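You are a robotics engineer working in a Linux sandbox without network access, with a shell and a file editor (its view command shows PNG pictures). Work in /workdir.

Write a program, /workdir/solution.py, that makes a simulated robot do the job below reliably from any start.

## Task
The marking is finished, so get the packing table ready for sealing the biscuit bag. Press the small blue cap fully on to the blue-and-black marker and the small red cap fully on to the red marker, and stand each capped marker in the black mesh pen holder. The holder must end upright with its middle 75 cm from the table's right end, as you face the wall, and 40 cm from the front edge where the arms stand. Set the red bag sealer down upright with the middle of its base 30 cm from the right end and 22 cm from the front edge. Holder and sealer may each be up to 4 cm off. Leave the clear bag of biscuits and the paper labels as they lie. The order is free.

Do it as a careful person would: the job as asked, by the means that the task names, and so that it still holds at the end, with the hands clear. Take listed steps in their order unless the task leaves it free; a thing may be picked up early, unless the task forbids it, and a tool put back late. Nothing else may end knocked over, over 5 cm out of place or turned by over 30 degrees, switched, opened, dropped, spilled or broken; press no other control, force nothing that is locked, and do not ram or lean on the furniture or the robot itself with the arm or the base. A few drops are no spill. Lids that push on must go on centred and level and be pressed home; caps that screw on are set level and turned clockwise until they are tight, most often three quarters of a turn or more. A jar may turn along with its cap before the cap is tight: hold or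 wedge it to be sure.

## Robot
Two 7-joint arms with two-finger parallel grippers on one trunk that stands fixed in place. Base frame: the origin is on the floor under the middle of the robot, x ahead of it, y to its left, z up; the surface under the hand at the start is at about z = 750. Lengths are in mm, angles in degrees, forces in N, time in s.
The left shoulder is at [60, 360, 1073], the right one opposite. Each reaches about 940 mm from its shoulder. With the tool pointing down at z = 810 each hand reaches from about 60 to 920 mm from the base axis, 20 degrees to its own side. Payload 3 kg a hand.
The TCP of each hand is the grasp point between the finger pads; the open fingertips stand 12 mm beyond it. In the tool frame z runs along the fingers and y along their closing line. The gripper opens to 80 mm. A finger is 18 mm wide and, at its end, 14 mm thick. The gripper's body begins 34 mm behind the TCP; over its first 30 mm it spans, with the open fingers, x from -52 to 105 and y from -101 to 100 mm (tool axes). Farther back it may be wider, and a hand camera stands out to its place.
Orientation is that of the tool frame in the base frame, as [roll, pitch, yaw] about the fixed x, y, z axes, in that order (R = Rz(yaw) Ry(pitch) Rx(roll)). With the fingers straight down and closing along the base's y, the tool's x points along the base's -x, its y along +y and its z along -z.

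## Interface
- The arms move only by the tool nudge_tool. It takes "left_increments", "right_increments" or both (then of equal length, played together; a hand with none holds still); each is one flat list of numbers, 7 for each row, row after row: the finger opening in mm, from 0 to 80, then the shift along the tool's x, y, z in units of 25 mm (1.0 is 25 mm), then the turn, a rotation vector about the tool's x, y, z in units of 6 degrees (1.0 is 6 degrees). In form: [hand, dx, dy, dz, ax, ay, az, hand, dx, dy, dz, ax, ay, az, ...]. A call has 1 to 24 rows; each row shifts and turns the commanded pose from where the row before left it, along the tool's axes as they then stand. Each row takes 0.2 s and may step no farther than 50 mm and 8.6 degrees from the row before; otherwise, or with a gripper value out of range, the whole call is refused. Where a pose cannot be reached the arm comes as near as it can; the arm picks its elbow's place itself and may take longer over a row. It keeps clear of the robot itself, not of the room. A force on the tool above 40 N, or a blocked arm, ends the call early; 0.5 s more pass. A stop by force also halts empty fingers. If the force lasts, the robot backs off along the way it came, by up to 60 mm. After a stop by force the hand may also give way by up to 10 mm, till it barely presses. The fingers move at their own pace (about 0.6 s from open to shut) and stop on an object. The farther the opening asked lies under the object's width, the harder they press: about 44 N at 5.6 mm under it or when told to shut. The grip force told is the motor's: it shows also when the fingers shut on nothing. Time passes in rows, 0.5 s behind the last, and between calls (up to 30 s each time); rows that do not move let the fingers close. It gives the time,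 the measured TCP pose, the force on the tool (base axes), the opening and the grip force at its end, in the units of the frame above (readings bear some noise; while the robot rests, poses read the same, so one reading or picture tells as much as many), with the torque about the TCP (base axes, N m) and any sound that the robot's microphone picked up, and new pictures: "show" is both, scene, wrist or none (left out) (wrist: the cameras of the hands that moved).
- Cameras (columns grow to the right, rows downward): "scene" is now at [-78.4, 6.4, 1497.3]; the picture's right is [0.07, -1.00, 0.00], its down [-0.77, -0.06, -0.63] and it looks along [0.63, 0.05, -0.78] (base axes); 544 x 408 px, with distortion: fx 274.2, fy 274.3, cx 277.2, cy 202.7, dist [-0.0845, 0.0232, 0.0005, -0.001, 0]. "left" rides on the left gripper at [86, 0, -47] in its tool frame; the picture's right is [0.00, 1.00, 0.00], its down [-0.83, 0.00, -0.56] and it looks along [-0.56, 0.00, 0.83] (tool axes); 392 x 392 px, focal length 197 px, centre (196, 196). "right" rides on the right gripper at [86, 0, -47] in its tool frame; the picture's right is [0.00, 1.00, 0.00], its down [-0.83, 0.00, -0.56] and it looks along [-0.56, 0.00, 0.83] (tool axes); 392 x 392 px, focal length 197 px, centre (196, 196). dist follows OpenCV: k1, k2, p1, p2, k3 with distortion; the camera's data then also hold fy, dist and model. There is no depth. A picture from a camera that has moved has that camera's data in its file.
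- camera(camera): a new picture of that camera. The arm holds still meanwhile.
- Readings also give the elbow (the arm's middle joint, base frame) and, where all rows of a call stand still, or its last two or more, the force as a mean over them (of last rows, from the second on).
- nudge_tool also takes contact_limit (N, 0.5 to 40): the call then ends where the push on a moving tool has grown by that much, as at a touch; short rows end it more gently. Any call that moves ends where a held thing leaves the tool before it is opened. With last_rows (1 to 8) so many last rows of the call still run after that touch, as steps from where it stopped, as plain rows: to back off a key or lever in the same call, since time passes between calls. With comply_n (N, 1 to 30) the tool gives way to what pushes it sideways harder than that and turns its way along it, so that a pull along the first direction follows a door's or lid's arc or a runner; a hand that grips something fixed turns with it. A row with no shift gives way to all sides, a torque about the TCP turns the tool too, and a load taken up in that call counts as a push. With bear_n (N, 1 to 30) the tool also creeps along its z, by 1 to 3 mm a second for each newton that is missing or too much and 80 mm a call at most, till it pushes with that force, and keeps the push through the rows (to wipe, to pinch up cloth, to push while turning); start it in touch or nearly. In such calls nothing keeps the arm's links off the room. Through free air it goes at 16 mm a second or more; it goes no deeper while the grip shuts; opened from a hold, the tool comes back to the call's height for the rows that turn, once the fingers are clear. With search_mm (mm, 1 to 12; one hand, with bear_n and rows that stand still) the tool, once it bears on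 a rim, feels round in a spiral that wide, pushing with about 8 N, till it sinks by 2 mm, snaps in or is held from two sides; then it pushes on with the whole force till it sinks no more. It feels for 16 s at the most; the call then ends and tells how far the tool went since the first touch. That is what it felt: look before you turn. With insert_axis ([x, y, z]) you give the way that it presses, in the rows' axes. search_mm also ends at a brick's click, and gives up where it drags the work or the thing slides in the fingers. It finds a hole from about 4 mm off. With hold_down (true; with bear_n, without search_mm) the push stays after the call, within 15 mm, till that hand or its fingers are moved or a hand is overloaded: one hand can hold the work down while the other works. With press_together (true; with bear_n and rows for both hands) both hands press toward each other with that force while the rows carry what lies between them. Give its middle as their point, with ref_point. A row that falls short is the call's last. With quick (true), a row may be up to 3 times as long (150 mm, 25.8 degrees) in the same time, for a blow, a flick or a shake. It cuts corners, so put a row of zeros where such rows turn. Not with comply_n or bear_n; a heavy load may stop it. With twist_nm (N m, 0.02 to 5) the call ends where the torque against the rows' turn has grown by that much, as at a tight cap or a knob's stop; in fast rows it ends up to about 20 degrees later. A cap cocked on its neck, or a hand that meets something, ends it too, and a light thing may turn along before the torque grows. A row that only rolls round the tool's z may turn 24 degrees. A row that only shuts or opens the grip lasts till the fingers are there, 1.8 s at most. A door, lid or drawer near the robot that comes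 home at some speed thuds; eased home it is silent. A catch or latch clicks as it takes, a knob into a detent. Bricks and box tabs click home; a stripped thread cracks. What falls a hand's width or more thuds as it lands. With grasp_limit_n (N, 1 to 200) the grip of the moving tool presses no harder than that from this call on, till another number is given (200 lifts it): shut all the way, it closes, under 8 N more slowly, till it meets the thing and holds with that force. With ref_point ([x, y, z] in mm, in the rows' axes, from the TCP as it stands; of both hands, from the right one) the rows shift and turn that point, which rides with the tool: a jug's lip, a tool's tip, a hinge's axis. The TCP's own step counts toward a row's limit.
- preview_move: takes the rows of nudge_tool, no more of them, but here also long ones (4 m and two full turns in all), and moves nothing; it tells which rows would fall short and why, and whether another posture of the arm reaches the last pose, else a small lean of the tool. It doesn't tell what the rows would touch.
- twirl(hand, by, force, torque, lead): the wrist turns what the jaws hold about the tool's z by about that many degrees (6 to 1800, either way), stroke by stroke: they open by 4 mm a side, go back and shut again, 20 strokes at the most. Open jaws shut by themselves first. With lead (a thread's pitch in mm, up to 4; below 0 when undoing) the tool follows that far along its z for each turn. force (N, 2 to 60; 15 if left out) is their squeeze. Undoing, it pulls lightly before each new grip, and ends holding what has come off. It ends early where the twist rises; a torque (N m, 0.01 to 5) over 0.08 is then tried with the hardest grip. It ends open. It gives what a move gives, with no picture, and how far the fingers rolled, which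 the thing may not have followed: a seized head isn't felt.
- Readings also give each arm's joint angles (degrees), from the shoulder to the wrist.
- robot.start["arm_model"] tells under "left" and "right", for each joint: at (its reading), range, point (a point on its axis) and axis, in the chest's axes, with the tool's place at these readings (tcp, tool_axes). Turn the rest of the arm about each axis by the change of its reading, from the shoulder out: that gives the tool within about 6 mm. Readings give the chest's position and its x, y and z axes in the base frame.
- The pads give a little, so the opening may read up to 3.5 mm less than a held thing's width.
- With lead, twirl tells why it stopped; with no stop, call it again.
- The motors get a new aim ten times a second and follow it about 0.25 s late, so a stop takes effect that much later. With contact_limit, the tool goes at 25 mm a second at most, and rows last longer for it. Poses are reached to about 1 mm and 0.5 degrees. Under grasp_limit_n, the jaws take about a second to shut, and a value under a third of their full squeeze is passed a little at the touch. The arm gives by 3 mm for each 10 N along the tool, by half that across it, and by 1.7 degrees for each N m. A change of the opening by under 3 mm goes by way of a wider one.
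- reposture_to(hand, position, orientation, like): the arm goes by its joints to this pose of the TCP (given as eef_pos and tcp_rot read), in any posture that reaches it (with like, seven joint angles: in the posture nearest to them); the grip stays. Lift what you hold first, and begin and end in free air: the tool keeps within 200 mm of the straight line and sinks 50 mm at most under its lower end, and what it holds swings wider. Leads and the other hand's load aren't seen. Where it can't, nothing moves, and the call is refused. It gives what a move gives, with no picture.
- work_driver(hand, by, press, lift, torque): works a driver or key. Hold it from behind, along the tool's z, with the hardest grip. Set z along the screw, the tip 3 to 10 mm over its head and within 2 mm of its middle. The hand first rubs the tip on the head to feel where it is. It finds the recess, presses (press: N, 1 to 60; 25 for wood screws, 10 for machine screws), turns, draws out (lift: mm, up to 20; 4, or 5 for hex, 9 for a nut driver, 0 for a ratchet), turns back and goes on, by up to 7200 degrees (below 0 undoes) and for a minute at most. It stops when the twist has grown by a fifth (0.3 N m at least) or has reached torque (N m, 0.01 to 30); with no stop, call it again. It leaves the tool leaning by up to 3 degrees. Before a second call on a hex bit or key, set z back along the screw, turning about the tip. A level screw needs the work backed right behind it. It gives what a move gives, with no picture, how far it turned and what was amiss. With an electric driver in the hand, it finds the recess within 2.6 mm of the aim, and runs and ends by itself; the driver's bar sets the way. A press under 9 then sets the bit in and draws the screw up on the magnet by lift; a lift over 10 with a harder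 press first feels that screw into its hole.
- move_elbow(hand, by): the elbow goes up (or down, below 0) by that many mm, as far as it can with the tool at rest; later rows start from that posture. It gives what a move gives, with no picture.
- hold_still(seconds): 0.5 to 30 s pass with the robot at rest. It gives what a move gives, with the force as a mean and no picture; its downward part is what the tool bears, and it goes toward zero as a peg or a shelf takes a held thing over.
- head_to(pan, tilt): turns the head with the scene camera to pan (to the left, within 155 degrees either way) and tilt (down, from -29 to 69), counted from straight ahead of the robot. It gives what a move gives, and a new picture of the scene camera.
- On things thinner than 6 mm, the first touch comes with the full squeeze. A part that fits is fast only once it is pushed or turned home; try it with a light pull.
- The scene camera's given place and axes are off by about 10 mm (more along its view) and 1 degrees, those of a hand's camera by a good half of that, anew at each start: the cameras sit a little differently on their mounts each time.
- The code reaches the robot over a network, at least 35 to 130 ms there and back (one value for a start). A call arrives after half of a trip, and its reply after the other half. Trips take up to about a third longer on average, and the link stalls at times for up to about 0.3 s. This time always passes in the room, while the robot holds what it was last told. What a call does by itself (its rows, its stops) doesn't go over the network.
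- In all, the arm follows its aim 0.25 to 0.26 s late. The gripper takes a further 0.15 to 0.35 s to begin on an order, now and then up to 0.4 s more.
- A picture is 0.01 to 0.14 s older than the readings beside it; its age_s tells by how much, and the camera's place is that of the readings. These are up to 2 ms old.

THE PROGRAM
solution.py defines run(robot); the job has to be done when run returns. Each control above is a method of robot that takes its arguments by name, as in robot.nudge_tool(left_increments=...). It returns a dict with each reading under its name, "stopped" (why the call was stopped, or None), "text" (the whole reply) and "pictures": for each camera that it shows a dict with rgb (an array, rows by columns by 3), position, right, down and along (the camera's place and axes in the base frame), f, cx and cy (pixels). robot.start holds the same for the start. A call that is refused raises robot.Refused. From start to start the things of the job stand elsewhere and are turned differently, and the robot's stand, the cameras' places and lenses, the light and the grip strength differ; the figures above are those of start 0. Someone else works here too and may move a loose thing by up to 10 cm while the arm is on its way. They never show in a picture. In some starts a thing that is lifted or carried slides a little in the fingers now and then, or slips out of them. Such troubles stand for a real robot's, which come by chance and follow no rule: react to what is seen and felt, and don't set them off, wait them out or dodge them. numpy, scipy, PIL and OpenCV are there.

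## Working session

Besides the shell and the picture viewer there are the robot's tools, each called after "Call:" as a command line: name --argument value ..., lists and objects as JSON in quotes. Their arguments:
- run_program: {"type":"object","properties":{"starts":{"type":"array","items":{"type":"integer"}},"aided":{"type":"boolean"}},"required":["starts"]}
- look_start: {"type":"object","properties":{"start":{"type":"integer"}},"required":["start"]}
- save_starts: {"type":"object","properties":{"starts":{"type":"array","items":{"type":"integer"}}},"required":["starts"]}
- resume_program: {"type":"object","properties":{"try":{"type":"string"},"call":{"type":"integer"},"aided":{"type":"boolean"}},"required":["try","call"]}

Start 0 reads:
clock: 0.0
left_eef_pos: [594.8, 244.0, 1080.5]
left_tcp_rot: [180.0, 0.0, 180.0]
left_force: [-0.8, -0.4, -0.5]
left_ft_torque: [-0.01, 0.01, -0.02]
left_gripper_width: 79.9
left_grip_force: 0.0
left_joint angles: [8.9, -0.4, 3.3, 117.6, 0.0, 62.8, 12.2]
left_elbow: [138.9, 343.1, 1389.7]
right_eef_pos: [641.9, -264.9, 1145.6]
right_tcp_rot: [180.0, 0.0, -180.0]
right_force: [0.2, 0.2, -0.5]
right_ft_torque: [0.02, -0.01, -0.02]
right_gripper_width: 80.1
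right_grip_force: 0.1
right_joint angles: [5.2, 5.0, 4.2, 101.2, -0.4, 73.8, 9.5]
right_elbow: [168.9, -343.4, 1380.6]
chest position: [-0.0, 0.1, 1072.9]
chest axes: [[1.0, 0.0, 0.0], [0.0, 1.0, 0.0], [0.0, 0.0, 1.0]]
head pan, tilt: [4.3, 50.8]
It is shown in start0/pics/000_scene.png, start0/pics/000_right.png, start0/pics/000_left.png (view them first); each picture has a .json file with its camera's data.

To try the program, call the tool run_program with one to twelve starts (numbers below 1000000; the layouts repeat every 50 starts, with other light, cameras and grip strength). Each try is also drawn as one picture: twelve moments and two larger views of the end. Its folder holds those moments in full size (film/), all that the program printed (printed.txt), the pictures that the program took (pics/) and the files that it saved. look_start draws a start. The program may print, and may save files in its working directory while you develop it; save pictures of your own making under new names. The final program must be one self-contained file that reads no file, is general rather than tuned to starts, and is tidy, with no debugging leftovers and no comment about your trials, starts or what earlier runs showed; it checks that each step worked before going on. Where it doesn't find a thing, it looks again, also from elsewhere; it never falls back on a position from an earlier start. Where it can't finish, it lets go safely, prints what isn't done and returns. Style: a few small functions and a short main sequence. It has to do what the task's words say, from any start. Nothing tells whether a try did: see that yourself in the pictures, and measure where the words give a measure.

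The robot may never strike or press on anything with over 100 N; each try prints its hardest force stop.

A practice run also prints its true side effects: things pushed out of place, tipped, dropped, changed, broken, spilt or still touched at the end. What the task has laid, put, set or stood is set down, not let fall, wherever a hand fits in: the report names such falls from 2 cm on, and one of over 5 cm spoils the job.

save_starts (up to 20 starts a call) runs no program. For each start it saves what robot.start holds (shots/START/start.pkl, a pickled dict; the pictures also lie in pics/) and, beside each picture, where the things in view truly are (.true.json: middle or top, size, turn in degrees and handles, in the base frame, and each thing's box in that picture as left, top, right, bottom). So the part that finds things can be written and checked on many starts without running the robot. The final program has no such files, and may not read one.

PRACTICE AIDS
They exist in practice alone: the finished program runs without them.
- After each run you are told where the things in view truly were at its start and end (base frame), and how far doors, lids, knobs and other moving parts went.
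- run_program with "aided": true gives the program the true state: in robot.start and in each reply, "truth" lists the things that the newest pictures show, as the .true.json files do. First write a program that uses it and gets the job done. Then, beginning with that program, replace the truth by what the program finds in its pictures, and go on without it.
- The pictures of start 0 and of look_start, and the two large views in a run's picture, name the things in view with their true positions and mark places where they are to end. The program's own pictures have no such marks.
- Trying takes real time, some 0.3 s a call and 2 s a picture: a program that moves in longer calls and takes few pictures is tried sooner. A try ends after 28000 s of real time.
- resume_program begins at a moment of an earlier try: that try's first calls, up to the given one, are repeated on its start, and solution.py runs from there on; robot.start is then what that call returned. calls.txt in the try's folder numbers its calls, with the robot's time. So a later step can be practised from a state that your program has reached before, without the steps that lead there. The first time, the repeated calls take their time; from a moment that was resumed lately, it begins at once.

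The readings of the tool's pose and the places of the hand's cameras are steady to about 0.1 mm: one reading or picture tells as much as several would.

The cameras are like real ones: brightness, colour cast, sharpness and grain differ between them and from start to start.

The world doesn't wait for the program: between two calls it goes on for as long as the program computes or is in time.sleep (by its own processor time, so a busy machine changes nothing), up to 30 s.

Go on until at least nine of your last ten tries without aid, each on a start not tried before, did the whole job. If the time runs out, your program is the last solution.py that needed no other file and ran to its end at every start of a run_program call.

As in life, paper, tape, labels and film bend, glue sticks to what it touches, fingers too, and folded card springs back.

```bash
cd /workdir; ls -laR . | head -50; cat start0/pics/*.json; nproc; free -g; python3 -c "import cv2, scipy, numpy, sys; print(cv2.__version__, scipy.__version__, numpy.__version__, sys.version)"; pip list 2>/dev/null
```

```text
.:
total 16
drwxr-xr-x  4 agent agent 4096 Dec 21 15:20 .
drwxr-xr-x 22 root  root  4096 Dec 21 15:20 ..
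drwxr-xr-x  2 agent agent 4096 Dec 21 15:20 pics
drwxr-xr-x  3 agent agent 4096 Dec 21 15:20 start0

./pics:
total 8
drwxr-xr-x 2 agent agent 4096 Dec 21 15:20 .
drwxr-xr-x 4 agent agent 4096 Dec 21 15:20 ..

./start0:
total 12
drwxr-xr-x 3 agent agent 4096 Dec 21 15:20 .
drwxr-xr-x 4 agent agent 4096 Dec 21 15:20 ..
drwxr-xr-x 2 agent agent 4096 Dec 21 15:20 pics

./start0/pics:
total 640
drwxr-xr-x 2 agent agent   4096 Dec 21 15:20 .
drwxr-xr-x 3 agent agent   4096 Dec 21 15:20 ..
-rw-r--r-- 1 agent agent    192 Jan  1  1970 000_left.json
-rw-r--r-- 1 agent agent 185501 Jan  1  1970 000_left.png
-rw-r--r-- 1 agent agent    194 Jan  1  1970 000_right.json
-rw-r--r-- 1 agent agent 174649 Jan  1  1970 000_right.png
-rw-r--r-- 1 agent agent    271 Jan  1  1970 000_scene.json
-rw-r--r-- 1 agent agent 268690 Jan  1  1970 000_scene.png
{"position": [509.7, 244.7, 1128.1], "right": [0.0006, 1.0, 0.0007], "down": [0.8272, -0.001, 0.5619], "along": [0.5619, 0.0003, -0.8272], "f": 197.1, "cx": 196.0, "cy": 196.0, "age_s": 0.098}{"position": [556.3, -265.8, 1193.3], "right": [0.0006, 1.0, 0.0005], "down": [0.8275, -0.0007, 0.5614], "along": [0.5614, 0.0001, -0.8275], "f": 197.1, "cx": 196.0, "cy": 196.0, "age_s": 0.126}{"position": [-78.4, 6.4, 1497.3], "right": [0.0748, -0.9972, 0.0], "down": [-0.7732, -0.058, -0.6315], "along": [0.6297, 0.0472, -0.7754], "f": 274.2, "cx": 277.2, "cy": 202.7, "fy": 274.3, "dist": [-0.0845, 0.0232, 0.0005, -0.001, 0], "model": "radial", "age_s": 0.127}2
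               total        used        free      shared  buff/cache   available
Mem:               3           0           3           0           0           3
Swap:              0           0           0
4.12.0 1.16.1 2.3.5 3.13.15 (main, Aug  5 2026, 12:25:43) [GCC 15.3.0]
```

View /workdir/start0/pics/000_scene.png

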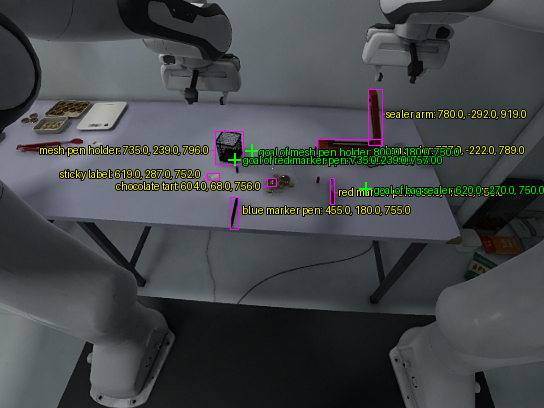

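View /workdir/start0/pics/000_right.png

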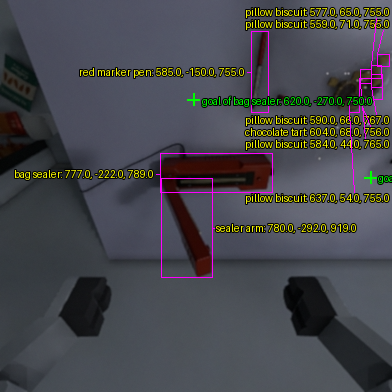

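View /workdir/start0/pics/000_left.png

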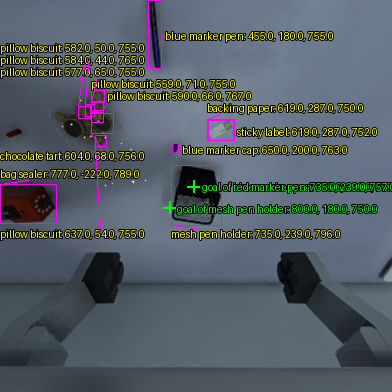

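Call:
save_starts --starts '[0,1,2,3,4,5,6,7,8,9,10,11,12,13,14,15,16,17,18,19]'

```text
shots/0: start.pkl, pics/000_scene.true.json, pics/000_right.true.json, pics/000_left.true.json
shots/1: start.pkl, pics/000_scene.true.json, pics/000_right.true.json, pics/000_left.true.json
shots/2: start.pkl, pics/000_scene.true.json, pics/000_right.true.json, pics/000_left.true.json
shots/3: start.pkl, pics/000_scene.true.json, pics/000_right.true.json, pics/000_left.true.json
shots/4: start.pkl, pics/000_scene.true.json, pics/000_right.true.json, pics/000_left.true.json
shots/5: start.pkl, pics/000_scene.true.json, pics/000_right.true.json, pics/000_left.true.json
shots/6: start.pkl, pics/000_scene.true.json, pics/000_right.true.json, pics/000_left.true.json
shots/7: start.pkl, pics/000_scene.true.json, pics/000_right.true.json, pics/000_left.true.json
shots/8: start.pkl, pics/000_scene.true.json, pics/000_right.true.json, pics/000_left.true.json
shots/9: start.pkl, pics/000_scene.true.json, pics/000_right.true.json, pics/000_left.true.json
shots/10: start.pkl, pics/000_scene.true.json, pics/000_right.true.json, pics/000_left.true.json
shots/11: start.pkl, pics/000_scene.true.json, pics/000_right.true.json, pics/000_left.true.json
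shots/12: start.pkl, pics/000_scene.true.json, pics/000_right.true.json, pics/000_left.true.json
shots/13: start.pkl, pics/000_scene.true.json, pics/000_right.true.json, pics/000_left.true.json
shots/14: start.pkl, pics/000_scene.true.json, pics/000_right.true.json, pics/000_left.true.json
shots/15: start.pkl, pics/000_scene.true.json, pics/000_right.true.json, pics/000_left.true.json
shots/16: start.pkl, pics/000_scene.true.json, pics/000_right.true.json, pics/000_left.true.json
shots/17: start.pkl, pics/000_scene.true.json, pics/000_right.true.json, pics/000_left.true.json
shots/18: start.pkl, pics/000_scene.true.json, pics/000_right.true.json, pics/000_left.true.json
shots/19: start.pkl, pics/000_scene.true.json, pics/000_right.true.json, pics/000_left.true.json
```

```bash
cd /workdir; ls shots/0 shots/0/pics; cat shots/0/pics/000_scene.true.json; echo; cat shots/0/pics/000_left.true.json; echo; python3 -c "
import pickle
d=pickle.load(open('shots/0/start.pkl','rb'))
for k,v in d.items():
    if k=='pictures':
        for c,p in v.items(): print(c,{a:(b if a!='rgb' else b.shape) for a,b in p.items()})
    else: print(k,':',v)
"
```

```text
shots/0:
pics
start.pkl

shots/0/pics:
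000_left.json
000_left.png
000_left.true.json
000_right.json
000_right.png
000_right.true.json
000_scene.json
000_scene.png
000_scene.true.json
{"time_s": 0.0, "things": [{"name": "mesh pen holder", "centre": [735.0, 239.0, 796.0], "size": [80.0, 80.0, 92.0], "yaw": -12.0, "tilt": 0, "foot_top_z": [750.0, 842.0], "box": [215, 131, 243, 164]}, {"name": "packing table", "top": [740.0, 100.0, 750.0], "size": [1240.0, 640.0], "yaw": -90.0}, {"name": "blue marker pen", "centre": [455.0, 180.0, 755.0], "size": [11.0, 10.0, 130.0], "yaw": -90.0, "tilt": 90, "foot_top_z": [749.0, 761.0], "box": [230, 197, 238, 229]}, {"name": "red marker pen", "centre": [585.0, -150.0, 755.0], "size": [11.0, 10.0, 130.0], "yaw": -90.0, "tilt": 90, "foot_top_z": [749.0, 761.0], "box": [330, 178, 334, 204]}, {"name": "bag sealer", "centre": [777.0, -222.0, 789.0], "size": [237.0, 71.0, 78.0], "yaw": 92.0, "tilt": 0, "foot_top_z": [750.0, 828.0], "box": [317, 139, 381, 162]}, {"name": "sealer arm", "centre": [780.0, -292.0, 919.0], "handles": [[779.0, -266.0, 1000.0]], "moves": "turns", "axis": [-1.0, -0.04, 0.0], "pivot": [781.0, -320.0, 819.0], "now": 0.1, "shut_open": [0.0, 70.0], "box": [368, 89, 382, 145]}, {"name": "blue marker cap", "centre": [650.0, 200.0, 763.0], "size": [10.0, 10.0, 27.0], "yaw": -90.0, "tilt": 0, "foot_top_z": [750.0, 777.0]}, {"name": "sticky label", "centre": [619.0, 287.0, 752.0], "size": [45.0, 17.0, 3.0], "yaw": -59.0, "tilt": 0, "foot_top_z": [750.0, 754.0], "box": [207, 173, 219, 180]}, {"name": "backing paper", "centre": [619.0, 287.0, 750.0], "size": [47.0, 19.0, 0.0], "yaw": -59.0, "tilt": 0, "foot_top_z": [750.0, 750.0]}, {"name": "pillow biscuit", "centre": [590.0, 66.0, 767.0], "size": [16.0, 13.0, 10.0], "yaw": 23.0, "tilt": 0, "foot_top_z": [762.0, 772.0]},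 {"name": "chocolate tart", "centre": [604.0, 68.0, 756.0], "size": [37.0, 36.0, 12.0], "yaw": -72.0, "tilt": 0, "foot_top_z": [750.0, 762.0], "box": [267, 178, 276, 186]}, {"name": "pillow biscuit", "centre": [559.0, 71.0, 755.0], "size": [16.0, 13.0, 10.0], "yaw": -69.0, "tilt": 0, "foot_top_z": [750.0, 760.0]}, {"name": "pillow biscuit", "centre": [577.0, 65.0, 755.0], "size": [16.0, 13.0, 10.0], "yaw": 16.0, "tilt": 0, "foot_top_z": [750.0, 760.0]}, {"name": "pillow biscuit", "centre": [584.0, 44.0, 765.0], "size": [16.0, 13.0, 10.0], "yaw": 32.0, "tilt": 0, "foot_top_z": [760.0, 770.0]}, {"name": "pillow biscuit", "centre": [582.0, 50.0, 755.0], "size": [16.0, 13.0, 10.0], "yaw": 27.0, "tilt": 0, "foot_top_z": [750.0, 760.0]}, {"name": "pillow biscuit", "centre": [637.0, 54.0, 755.0], "size": [16.0, 13.0, 10.0], "yaw": -52.0, "tilt": 0, "foot_top_z": [750.0, 760.0]}]}
{"time_s": 0.0, "things": [{"name": "mesh pen holder", "centre": [735.0, 239.0, 796.0], "size": [80.0, 80.0, 92.0], "yaw": -12.0, "tilt": 0, "foot_top_z": [750.0, 842.0], "box": [171, 165, 221, 225]}, {"name": "packing table", "top": [740.0, 100.0, 750.0], "size": [1240.0, 640.0], "yaw": -90.0}, {"name": "blue marker pen", "centre": [455.0, 180.0, 755.0], "size": [11.0, 10.0, 130.0], "yaw": -90.0, "tilt": 90, "foot_top_z": [749.0, 761.0], "box": [148, 0, 161, 68]}, {"name": "red marker pen", "centre": [585.0, -150.0, 755.0], "size": [11.0, 10.0, 130.0], "yaw": -90.0, "tilt": 90, "foot_top_z": [749.0, 761.0]}, {"name": "bag sealer", "centre": [777.0, -222.0, 789.0], "size": [237.0, 71.0, 78.0], "yaw": 92.0, "tilt": 0, "foot_top_z": [750.0, 828.0], "box": [0, 184, 56, 223]}, {"name": "sealer arm", "centre": [780.0, -292.0, 919.0], "handles": [[779.0, -266.0, 1000.0]], "moves": "turns", "axis": [-1.0, -0.04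, 0.0], "pivot": [781.0, -320.0, 819.0], "now": 0.1, "shut_open": [0.0, 70.0]}, {"name": "blue marker cap", "centre": [650.0, 200.0, 763.0], "size": [10.0, 10.0, 27.0], "yaw": -90.0, "tilt": 0, "foot_top_z": [750.0, 777.0], "box": [172, 143, 178, 153]}, {"name": "sticky label", "centre": [619.0, 287.0, 752.0], "size": [45.0, 17.0, 3.0], "yaw": -59.0, "tilt": 0, "foot_top_z": [750.0, 754.0], "box": [208, 120, 233, 140]}, {"name": "backing paper", "centre": [619.0, 287.0, 750.0], "size": [47.0, 19.0, 0.0], "yaw": -59.0, "tilt": 0, "foot_top_z": [750.0, 750.0], "box": [207, 119, 234, 140]}, {"name": "pillow biscuit", "centre": [590.0, 66.0, 767.0], "size": [16.0, 13.0, 10.0], "yaw": 23.0, "tilt": 0, "foot_top_z": [762.0, 772.0], "box": [91, 110, 103, 122]}, {"name": "chocolate tart", "centre": [604.0, 68.0, 756.0], "size": [37.0, 36.0, 12.0], "yaw": -72.0, "tilt": 0, "foot_top_z": [750.0, 762.0], "box": [91, 113, 113, 133]}, {"name": "pillow biscuit", "centre": [559.0, 71.0, 755.0], "size": [16.0, 13.0, 10.0], "yaw": -69.0, "tilt": 0, "foot_top_z": [750.0, 760.0], "box": [91, 90, 104, 102]}, {"name": "pillow biscuit", "centre": [577.0, 65.0, 755.0], "size": [16.0, 13.0, 10.0], "yaw": 16.0, "tilt": 0, "foot_top_z": [750.0, 760.0], "box": [91, 101, 103, 112]}, {"name": "pillow biscuit", "centre": [584.0, 44.0, 765.0], "size": [16.0, 13.0, 10.0], "yaw": 32.0, "tilt": 0, "foot_top_z": [760.0, 770.0], "box": [78, 106, 90, 118]}, {"name": "pillow biscuit", "centre": [582.0, 50.0, 755.0], "size": [16.0, 13.0, 10.0], "yaw": 27.0, "tilt": 0, "foot_top_z": [750.0, 760.0], "box": [85, 104, 94, 116]}, {"name": "pillow biscuit", "centre": [637.0, 54.0, 755.0], "size": [16.0, 13.0, 10.0], "yaw": -52.0, "tilt": 0, "foot_top_z": [750.0, 760.0], "box": [95, 135, 106, 146]}]}
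stopped : None
text : clock: 0.0
left_eef_pos: [594.8, 244.0, 1080.5]
left_tcp_rot: [180.0, 0.0, 180.0]
left_force: [-0.8, -0.4, -0.5]
left_ft_torque: [-0.01, 0.01, -0.02]
left_gripper_width: 79.9
left_grip_force: 0.0
left_joint angles: [8.9, -0.4, 3.3, 117.6, 0.0, 62.8, 12.2]
left_elbow: [138.9, 343.1, 1389.7]
right_eef_pos: [641.9, -264.9, 1145.6]
right_tcp_rot: [180.0, 0.0, -180.0]
right_force: [0.2, 0.2, -0.5]
right_ft_torque: [0.02, -0.01, -0.02]
right_gripper_width: 80.1
right_grip_force: 0.1
right_joint angles: [5.2, 5.0, 4.2, 101.2, -0.4, 73.8, 9.5]
right_elbow: [168.9, -343.4, 1380.6]
chest position: [-0.0, 0.1, 1072.9]
chest axes: [[1.0, 0.0, 0.0], [0.0, 1.0, 0.0], [0.0, 0.0, 1.0]]
head pan, tilt: [4.3, 50.8]
clock : 0.0
left_eef_pos : [594.8, 244.0, 1080.5]
left_tcp_rot : [180.0, 0.0, 180.0]
left_force : [-0.8, -0.4, -0.5]
left_ft_torque : [-0.01, 0.01, -0.02]
left_gripper_width : 79.9
left_grip_force : 0.0
left_joint angles : [8.9, -0.4, 3.3, 117.6, 0.0, 62.8, 12.2]
left_elbow : [138.9, 343.1, 1389.7]
right_eef_pos : [641.9, -264.9, 1145.6]
right_tcp_rot : [180.0, 0.0, -180.0]
right_force : [0.2, 0.2, -0.5]
right_ft_torque : [0.02, -0.01, -0.02]
right_gripper_width : 80.1
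right_grip_force : 0.1
right_joint angles : [5.2, 5.0, 4.2, 101.2, -0.4, 73.8, 9.5]
right_elbow : [168.9, -343.4, 1380.6]
chest position : [-0.0, 0.1, 1072.9]
chest axes : [[1.0, 0.0, 0.0], [0.0, 1.0, 0.0], [0.0, 0.0, 1.0]]
head pan, tilt : [4.3, 50.8]
scene {'position': array([ -78.4,    6.4, 1497.3]), 'right': array([ 0.0748, -0.9972,  0.    ]), 'down': array([-0.7732, -0.058 , -0.6315]), 'along': array([ 0.6297,  0.0472, -0.7754]), 'f': 274.2, 'cx': 277.2, 'cy': 202.7, 'fy': 274.3, 'dist': array([-0.0845,  0.0232,  0.0005, -0.001 ,  0.    ]), 'model': 'radial', 'age_s': 0.127, 'rgb': (408, 544, 3)}
right {'position': array([ 556.3, -265.8, 1193.3]), 'right': array([6.e-04, 1.e+00, 5.e-04]), 'down': array([ 8.275e-01, -7.000e-04,  5.614e-01]), 'along': array([ 5.614e-01,  1.000e-04, -8.275e-01]), 'f': 197.1, 'cx': 196.0, 'cy': 196.0, 'age_s': 0.126, 'rgb': (392, 392, 3)}
left {'position': array([ 509.7,  244.7, 1128.1]), 'right': array([6.e-04, 1.e+00, 7.e-04]), 'down': array([ 0.8272, -0.001 ,  0.5619]), 'along': array([ 5.619e-01,  3.000e-04, -8.272e-01]), 'f': 197.1, 'cx': 196.0, 'cy': 196.0, 'age_s': 0.098, 'rgb': (392, 392, 3)}
arm_model : {'left': {'at': [8.94, -0.42, 3.27, 117.62, 0.02, 62.8, 12.2], 'range': [[-164.0, 164.0], [-99.0, 99.0], [-164.0, 164.0], [6.0, 174.0], [-164.0, 164.0], [-33.0, 179.0], [-209.0, 119.0]], 'point': [[60.0, 360.0, 0.0], [60.0, 360.0, 0.0], [57.7, 360.4, 316.0], [138.3, 342.9, 316.6], [509.0, 262.7, 214.5], [509.0, 262.7, 214.5], [595.0, 244.1, 107.5]], 'axis': [[0.0, 0.0, -1.0], [0.1554, 0.9879, 0.0], [0.0073, -0.0011, -1.0], [0.2116, 0.9774, 0.0004], [-0.8693, 0.188, 0.457], [0.2114, 0.9774, 0.0001], [-0.0002, 0.0, 1.0]], 'slides': [False, False, False, False, False, False, False], 'tcp': [595.0, 244.1, 7.5], 'tool_axes': [[-1.0,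 0.0001, -0.0002], [0.0001, 1.0, 0.0], [0.0002, 0.0, -1.0]]}, 'right': {'at': [5.23, 5.03, 4.23, 101.17, -0.38, 73.81, 9.55], 'range': [[-164.0, 164.0], [-99.0, 99.0], [-164.0, 164.0], [6.0, 174.0], [-164.0, 164.0], [-33.0, 179.0], [-209.0, 119.0]], 'point': [[60.0, -360.0, 0.0], [60.0, -360.0, 0.0], [87.6, -357.5, 314.8], [168.7, -344.0, 307.6], [555.1, -279.6, 279.7], [555.1, -279.6, 279.7], [641.9, -265.0, 172.7]], 'axis': [[0.0, 0.0, 1.0], [-0.0911, 0.9958, 0.0], [0.0873, 0.008, 0.9961], [-0.1639, 0.9865, 0.0065], [0.9471, 0.1592, -0.2788], [-0.1658, 0.9862, 0.0], [0.0, 0.0, -1.0]], 'slides': [False, False, False, False, False, False, False], 'tcp': [641.9, -265.0, 72.7], 'tool_axes': [[-1.0, 0.0001, 0.0], [0.0001, 1.0, 0.0], [0.0, 0.0, -1.0]]}}
```

Call:
save_starts --starts '[20,21,22,23,24,25,26,27,28,29,30,31,32,33,34,35,36,37,38,39]'

```text
shots/20: start.pkl, pics/000_scene.true.json, pics/000_right.true.json, pics/000_left.true.json
shots/21: start.pkl, pics/000_scene.true.json, pics/000_right.true.json, pics/000_left.true.json
shots/22: start.pkl, pics/000_scene.true.json, pics/000_right.true.json, pics/000_left.true.json
shots/23: start.pkl, pics/000_scene.true.json, pics/000_right.true.json, pics/000_left.true.json
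shots/24: start.pkl, pics/000_scene.true.json, pics/000_right.true.json, pics/000_left.true.json
shots/25: start.pkl, pics/000_scene.true.json, pics/000_right.true.json, pics/000_left.true.json
shots/26: start.pkl, pics/000_scene.true.json, pics/000_right.true.json, pics/000_left.true.json
shots/27: start.pkl, pics/000_scene.true.json, pics/000_right.true.json, pics/000_left.true.json
shots/28: start.pkl, pics/000_scene.true.json, pics/000_right.true.json, pics/000_left.true.json
shots/29: start.pkl, pics/000_scene.true.json, pics/000_right.true.json, pics/000_left.true.json
shots/30: start.pkl, pics/000_scene.true.json, pics/000_right.true.json, pics/000_left.true.json
shots/31: start.pkl, pics/000_scene.true.json, pics/000_right.true.json, pics/000_left.true.json
shots/32: start.pkl, pics/000_scene.true.json, pics/000_right.true.json, pics/000_left.true.json
shots/33: start.pkl, pics/000_scene.true.json, pics/000_right.true.json, pics/000_left.true.json
shots/34: start.pkl, pics/000_scene.true.json, pics/000_right.true.json, pics/000_left.true.json
shots/35: start.pkl, pics/000_scene.true.json, pics/000_right.true.json, pics/000_left.true.json
shots/36: start.pkl, pics/000_scene.true.json, pics/000_right.true.json, pics/000_left.true.json
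shots/37: start.pkl, pics/000_scene.true.json, pics/000_right.true.json, pics/000_left.true.json
shots/38: start.pkl, pics/000_scene.true.json, pics/000_right.true.json, pics/000_left.true.json
shots/39: start.pkl, pics/000_scene.true.json, pics/000_right.true.json, pics/000_left.true.json
```

```bash
cd /workdir; mkdir -p tmp; cat > tools_truth.py <<'E'
import json,sys,pickle
def truth(s):
    T={}
    for c in ['scene','left','right']:
        for t in json.load(open(f'/workdir/shots/{s}/pics/000_{c}.true.json'))['things']:
            T.setdefault(t['name'],t)
    return T
if __name__=='__main__':
  for s in range(40):
    T=truth(s); d=pickle.load(open(f'shots/{s}/start.pkl','rb'))
    def f(n):
        t=T.get(n)
        if not t: return '   ---   '
        c=t.get('centre',t.get('top'))
        return f"{c[0]:.0f},{c[1]:.0f},{c[2]:.0f} y{t.get('yaw',0):.0f} t{t.get('tilt',0)}"
    print(s,'|',' | '.join(f(n) for n in ['packing table','mesh pen holder','bag sealer','blue marker pen','blue marker cap','red marker pen','red marker cap','chocolate tart','sticky label']))
  names=set()
  for s in range(40): 
    for n,t in truth(s).items(): names.add((n,str(t.get('size'))))
  print(sorted(names))
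E
python3 tools_truth.py
python3 -c "
from PIL import Image
for s in [0]:
    for c in ['scene','left','right']:
        im=Image.open(f'shots/{s}/pics/000_{c}.png'); im.resize((im.width*3,im.height*3),Image.LANCZOS).save(f'tmp/{c}.png')
"
```

```text
0 | 740,100,750 y-90 t0 | 735,239,796 y-12 t0 | 777,-222,789 y92 t0 | 455,180,755 y-90 t90 | 650,200,763 y-90 t0 | 585,-150,755 y-90 t90 |    ---    | 604,68,756 y-72 t0 | 619,287,752 y-59 t0
1 | 690,50,750 y-90 t0 | 660,275,796 y-50 t0 | 739,-351,789 y-82 t0 | 405,130,755 y-90 t90 | 600,150,763 y-90 t0 | 535,-200,755 y-90 t90 | 570,-150,763 y-90 t0 | 554,18,756 y-72 t0 | 570,237,752 y-59 t0
2 | 740,50,750 y-90 t0 | 703,298,796 y-77 t0 | 799,-219,789 y49 t0 | 455,130,755 y-90 t90 |    ---    | 585,-200,755 y-91 t90 | 620,-150,763 y-90 t0 | 610,-32,766 y-33 t0 |    ---   
3 | 690,50,750 y-90 t0 | 699,282,796 y34 t0 | 720,-243,789 y-120 t0 | 405,130,755 y-90 t90 | 600,150,763 y-90 t0 | 535,-200,755 y-90 t90 | 570,-150,763 y-90 t0 | 560,-32,766 y-33 t0 | 570,237,752 y-59 t0
4 | 690,50,750 y-90 t0 | 702,353,796 y106 t0 | 748,-262,789 y-79 t0 | 405,130,755 y-90 t90 | 600,150,763 y-90 t0 | 535,-200,755 y-90 t90 | 570,-150,763 y-90 t0 | 560,-32,766 y-33 t0 | 570,237,752 y-59 t0
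5 | 690,100,750 y-90 t0 | 707,379,796 y123 t0 | 796,-241,789 y-15 t0 | 405,180,755 y-90 t90 | 600,200,763 y-90 t0 | 535,-150,755 y-90 t90 | 570,-100,763 y-90 t0 | 560,18,766 y-33 t0 | 569,287,752 y-59 t0
6 | 640,50,750 y-90 t0 | 608,336,796 y-108 t0 | 729,-262,789 y-30 t0 | 355,130,755 y-90 t90 | 550,150,763 y-90 t0 | 485,-200,755 y-90 t90 | 520,-150,763 y-90 t0 | 510,-32,766 y-33 t0 | 520,237,752 y-59 t0
7 | 690,50,750 y-90 t0 | 679,261,796 y-138 t0 | 763,-283,789 y-65 t0 | 405,130,755 y-90 t90 | 600,150,763 y-90 t0 | 535,-200,755 y-90 t90 | 570,-150,763 y-90 t0 | 554,18,756 y-72 t0 | 569,237,752 y-59 t0
8 | 740,50,750 y-90 t0 | 749,348,796 y109 t0 | 830,-320,789 y-58 t0 | 455,130,755 y-90 t90 | 650,150,763 y-90 t0 | 585,-200,755 y-90 t90 | 620,-150,763 y-90 t0 | 604,18,756 y-72 t0 | 619,237,752 y-59 t0
9 | 690,50,750 y-90 t0 | 670,146,796 y164 t0 | 657,-326,789 y160 t0 | 405,130,755 y-90 t90 | 600,150,763 y-90 t0 | 535,-200,755 y-90 t90 |    ---    | 554,18,756 y-72 t0 | 570,237,752 y-59 t0
10 | 640,50,750 y-90 t0 | 615,324,796 y-117 t0 | 687,-262,789 y-68 t0 | 355,130,755 y-90 t90 | 550,150,763 y-90 t0 | 485,-200,755 y-90 t90 | 520,-150,763 y-90 t0 | 510,-32,766 y-33 t0 | 520,237,752 y-59 t0
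11 | 690,50,750 y-90 t0 | 688,341,796 y56 t0 | 775,-199,789 y8 t0 | 405,130,755 y-90 t90 |    ---    | 535,-200,755 y-90 t90 | 570,-150,763 y-90 t0 | 560,-32,766 y-33 t0 |    ---   
12 | 740,50,750 y-90 t0 | 730,183,796 y68 t0 | 721,-360,789 y-179 t0 | 455,130,755 y-90 t90 | 650,150,763 y-90 t0 | 585,-200,755 y-90 t90 | 620,-150,763 y-90 t0 | 610,-32,766 y-33 t0 | 620,237,752 y-59 t0
13 | 740,50,750 y-90 t0 | 747,294,796 y-67 t0 | 838,-249,789 y-72 t0 | 455,130,755 y-90 t90 | 650,150,763 y-90 t0 | 585,-200,755 y-90 t90 | 620,-150,763 y-90 t0 | 604,18,756 y-72 t0 | 620,237,752 y-59 t0
14 | 690,50,750 y-90 t0 | 654,328,796 y-92 t0 | 743,-309,789 y-43 t0 | 405,130,755 y-90 t90 | 600,150,763 y-90 t0 | 535,-200,755 y-90 t90 | 570,-150,763 y-90 t0 | 560,-32,766 y-33 t0 | 570,237,752 y-59 t0
15 | 690,100,750 y-90 t0 | 701,300,796 y-13 t0 | 728,-182,789 y95 t0 | 405,180,755 y-90 t90 | 600,200,763 y-90 t0 | 535,-150,755 y-90 t90 | 570,-100,763 y-90 t0 | 560,18,766 y-33 t0 | 570,287,752 y-59 t0
16 | 690,50,750 y-90 t0 | 676,265,796 y175 t0 | 808,-167,789 y6 t0 | 404,128,755 y-87 t90 | 600,150,763 y-90 t0 | 535,-200,755 y-90 t90 | 570,-150,763 y-90 t0 | 560,-32,766 y-32 t0 | 570,237,752 y-59 t0
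17 | 690,50,750 y-90 t0 | 702,279,796 y-31 t0 | 738,-234,789 y-116 t0 | 405,130,755 y-90 t90 | 600,150,763 y-90 t0 | 535,-200,755 y-90 t90 | 570,-150,763 y-90 t0 | 560,-32,766 y-33 t0 | 570,237,752 y-59 t0
18 | 640,100,750 y-90 t0 | 659,278,796 y11 t0 | 630,-349,789 y-149 t0 | 355,180,755 y-90 t90 | 550,200,763 y-90 t0 | 485,-150,755 y-90 t90 | 520,-100,763 y-90 t0 | 504,68,756 y-72 t0 | 519,287,752 y-59 t0
19 | 690,100,750 y-90 t0 | 689,356,796 y11 t0 | 711,-289,789 y-107 t0 | 405,180,755 y-90 t90 | 600,200,763 y-90 t0 | 535,-150,755 y-90 t90 | 570,-100,763 y-90 t0 | 560,18,766 y-33 t0 | 570,287,752 y-59 t0
20 | 690,50,750 y-90 t0 | 661,281,796 y75 t0 | 730,-278,789 y-56 t0 | 405,130,755 y-90 t90 | 600,150,763 y-90 t0 | 535,-200,755 y-90 t90 | 570,-150,763 y-90 t0 | 560,-32,766 y-33 t0 | 570,237,752 y-59 t0
21 | 640,50,750 y-90 t0 | 630,169,796 y-30 t0 | 723,-385,789 y-29 t0 | 355,130,755 y-90 t90 | 550,150,763 y-90 t0 | 485,-200,755 y-90 t90 | 520,-150,763 y-90 t0 | 504,18,756 y-72 t0 | 519,237,752 y-59 t0
22 | 690,50,750 y-90 t0 | 680,300,796 y39 t0 | 776,-225,789 y-45 t0 | 405,130,755 y-90 t90 |    ---    | 535,-200,755 y-90 t90 | 570,-150,763 y-90 t0 | 560,-32,766 y-33 t0 |    ---   
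23 | 690,50,750 y-90 t0 | 693,219,796 y114 t0 | 703,-344,789 y-97 t0 | 405,130,755 y-90 t90 | 600,150,763 y-90 t0 | 535,-200,755 y-90 t90 | 570,-150,763 y-90 t0 | 560,-32,766 y-33 t0 | 570,237,752 y-59 t0
24 | 640,100,750 y-90 t0 | 641,243,796 y148 t0 | 727,-267,789 y-70 t0 | 355,180,755 y-90 t90 | 550,200,763 y-90 t0 | 485,-150,755 y-90 t90 | 520,-100,763 y-90 t0 | 510,18,766 y-33 t0 |    ---   
25 | 640,50,750 y-90 t0 | 602,327,796 y-33 t0 | 670,-323,789 y-92 t0 | 355,130,755 y-90 t90 | 550,150,763 y-90 t0 | 485,-200,755 y-90 t90 | 520,-150,763 y-90 t0 | 504,18,756 y-72 t0 | 520,237,752 y-59 t0
26 | 740,50,750 y-90 t0 | 730,246,796 y-115 t0 | 765,-213,789 y99 t0 | 455,130,755 y-90 t90 |    ---    | 585,-200,755 y-90 t90 | 620,-150,763 y-90 t0 | 610,-32,766 y-33 t0 |    ---   
27 | 640,100,750 y-90 t0 | 611,333,796 y-154 t0 | 670,-178,789 y-60 t0 | 355,180,755 y-90 t90 | 550,200,763 y-90 t0 | 485,-150,755 y-90 t90 | 520,-100,763 y-90 t0 | 504,68,756 y-72 t0 | 519,287,752 y-59 t0
28 | 740,50,750 y-90 t0 | 728,167,796 y18 t0 | 743,-405,789 y-96 t0 | 455,130,755 y-90 t90 | 650,150,763 y-90 t0 | 585,-200,755 y-90 t90 | 620,-150,763 y-90 t0 | 610,-32,766 y-33 t0 | 620,237,752 y-59 t0
29 | 740,50,750 y-90 t0 | 704,276,796 y8 t0 | 735,-214,789 y-108 t0 | 455,130,755 y-90 t90 |    ---    | 585,-200,755 y-90 t90 | 620,-150,763 y-90 t0 | 610,-32,766 y-33 t0 |    ---   
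30 | 690,100,750 y-90 t0 | 658,365,796 y-55 t0 | 672,-227,789 y-100 t0 | 405,180,755 y-90 t90 | 600,200,763 y-90 t0 | 535,-150,755 y-90 t90 | 570,-100,763 y-90 t0 | 560,18,766 y-33 t0 | 569,287,752 y-59 t0
31 | 740,50,750 y-90 t0 | 761,224,796 y54 t0 | 764,-437,789 y-102 t0 | 455,130,755 y-90 t90 | 650,150,763 y-90 t0 | 585,-200,755 y-90 t90 | 620,-150,763 y-90 t0 | 604,18,756 y-72 t0 | 619,237,752 y-59 t0
32 | 640,50,750 y-90 t0 | 649,287,796 y-151 t0 | 630,-314,789 y174 t0 | 355,130,755 y-90 t90 | 550,150,763 y-90 t0 | 485,-200,755 y-90 t90 | 520,-150,763 y-90 t0 | 510,-32,766 y-33 t0 | 520,237,752 y-59 t0
33 | 690,100,750 y-90 t0 | 704,272,796 y-56 t0 | 702,-270,789 y-146 t0 | 405,180,755 y-90 t90 | 600,200,763 y-90 t0 | 535,-150,755 y-90 t90 | 570,-100,763 y-90 t0 | 560,18,766 y-33 t0 | 570,287,752 y-59 t0
34 | 640,0,750 y-90 t0 | 589,162,796 y-180 t0 | 673,-337,789 y-73 t0 | 355,80,755 y-90 t90 | 550,100,763 y-90 t0 | 485,-250,755 y-90 t90 | 520,-200,763 y-90 t0 | 510,-82,766 y-33 t0 | 519,187,752 y-59 t0
35 | 740,100,750 y-90 t0 | 737,341,796 y-59 t0 | 785,-264,789 y-78 t0 | 455,180,755 y-90 t90 | 650,200,763 y-90 t0 | 585,-150,755 y-90 t90 | 620,-100,763 y-90 t0 | 610,18,766 y-33 t0 | 620,287,752 y-59 t0
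36 | 740,0,750 y-90 t0 | 729,132,796 y-95 t0 | 770,-515,789 y-109 t0 | 455,80,755 y-90 t90 | 650,100,763 y-90 t0 | 585,-250,755 y-90 t90 | 620,-200,763 y-90 t0 | 604,-32,756 y-72 t0 | 619,187,752 y-59 t0
37 | 740,50,750 y-90 t0 | 752,341,796 y93 t0 | 860,-197,789 y-57 t0 | 455,130,755 y-90 t90 | 650,150,763 y-90 t0 | 585,-200,755 y-90 t90 | 620,-150,763 y-90 t0 | 610,-32,766 y-33 t0 | 620,237,752 y-59 t0
38 | 640,0,750 y-90 t0 | 646,274,796 y-27 t0 | 737,-336,789 y-57 t0 | 355,80,755 y-89 t90 |    ---    | 485,-250,755 y-90 t90 | 520,-200,763 y-90 t0 | 510,-81,766 y-33 t1 |    ---   
39 | 740,0,750 y-90 t0 | 736,164,796 y-92 t0 | 755,-343,789 y-106 t0 | 455,80,755 y-90 t90 | 650,100,763 y-90 t0 | 585,-250,755 y-90 t90 | 620,-200,763 y-90 t0 | 604,-32,756 y-72 t0 | 619,187,752 y-59 t0
[('backing paper', '[47.0, 19.0, 0.0]'), ('bag sealer', '[237.0, 71.0, 78.0]'), ('biscuit bag', 'None'), ('blue marker cap', '[10.0, 10.0, 27.0]'), ('blue marker pen', '[11.0, 10.0, 130.0]'), ('chocolate tart', '[37.0, 36.0, 12.0]'), ('mesh pen holder', '[80.0, 80.0, 92.0]'), ('packing table', '[1240.0, 640.0]'), ('pillow biscuit', '[16.0, 13.0, 10.0]'), ('red marker cap', '[10.0, 10.0, 27.0]'), ('red marker pen', '[11.0, 10.0, 130.0]'), ('sealer arm', 'None'), ('sealer timer dial', 'None'), ('sticky label', '[45.0, 17.0, 3.0]')]
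```

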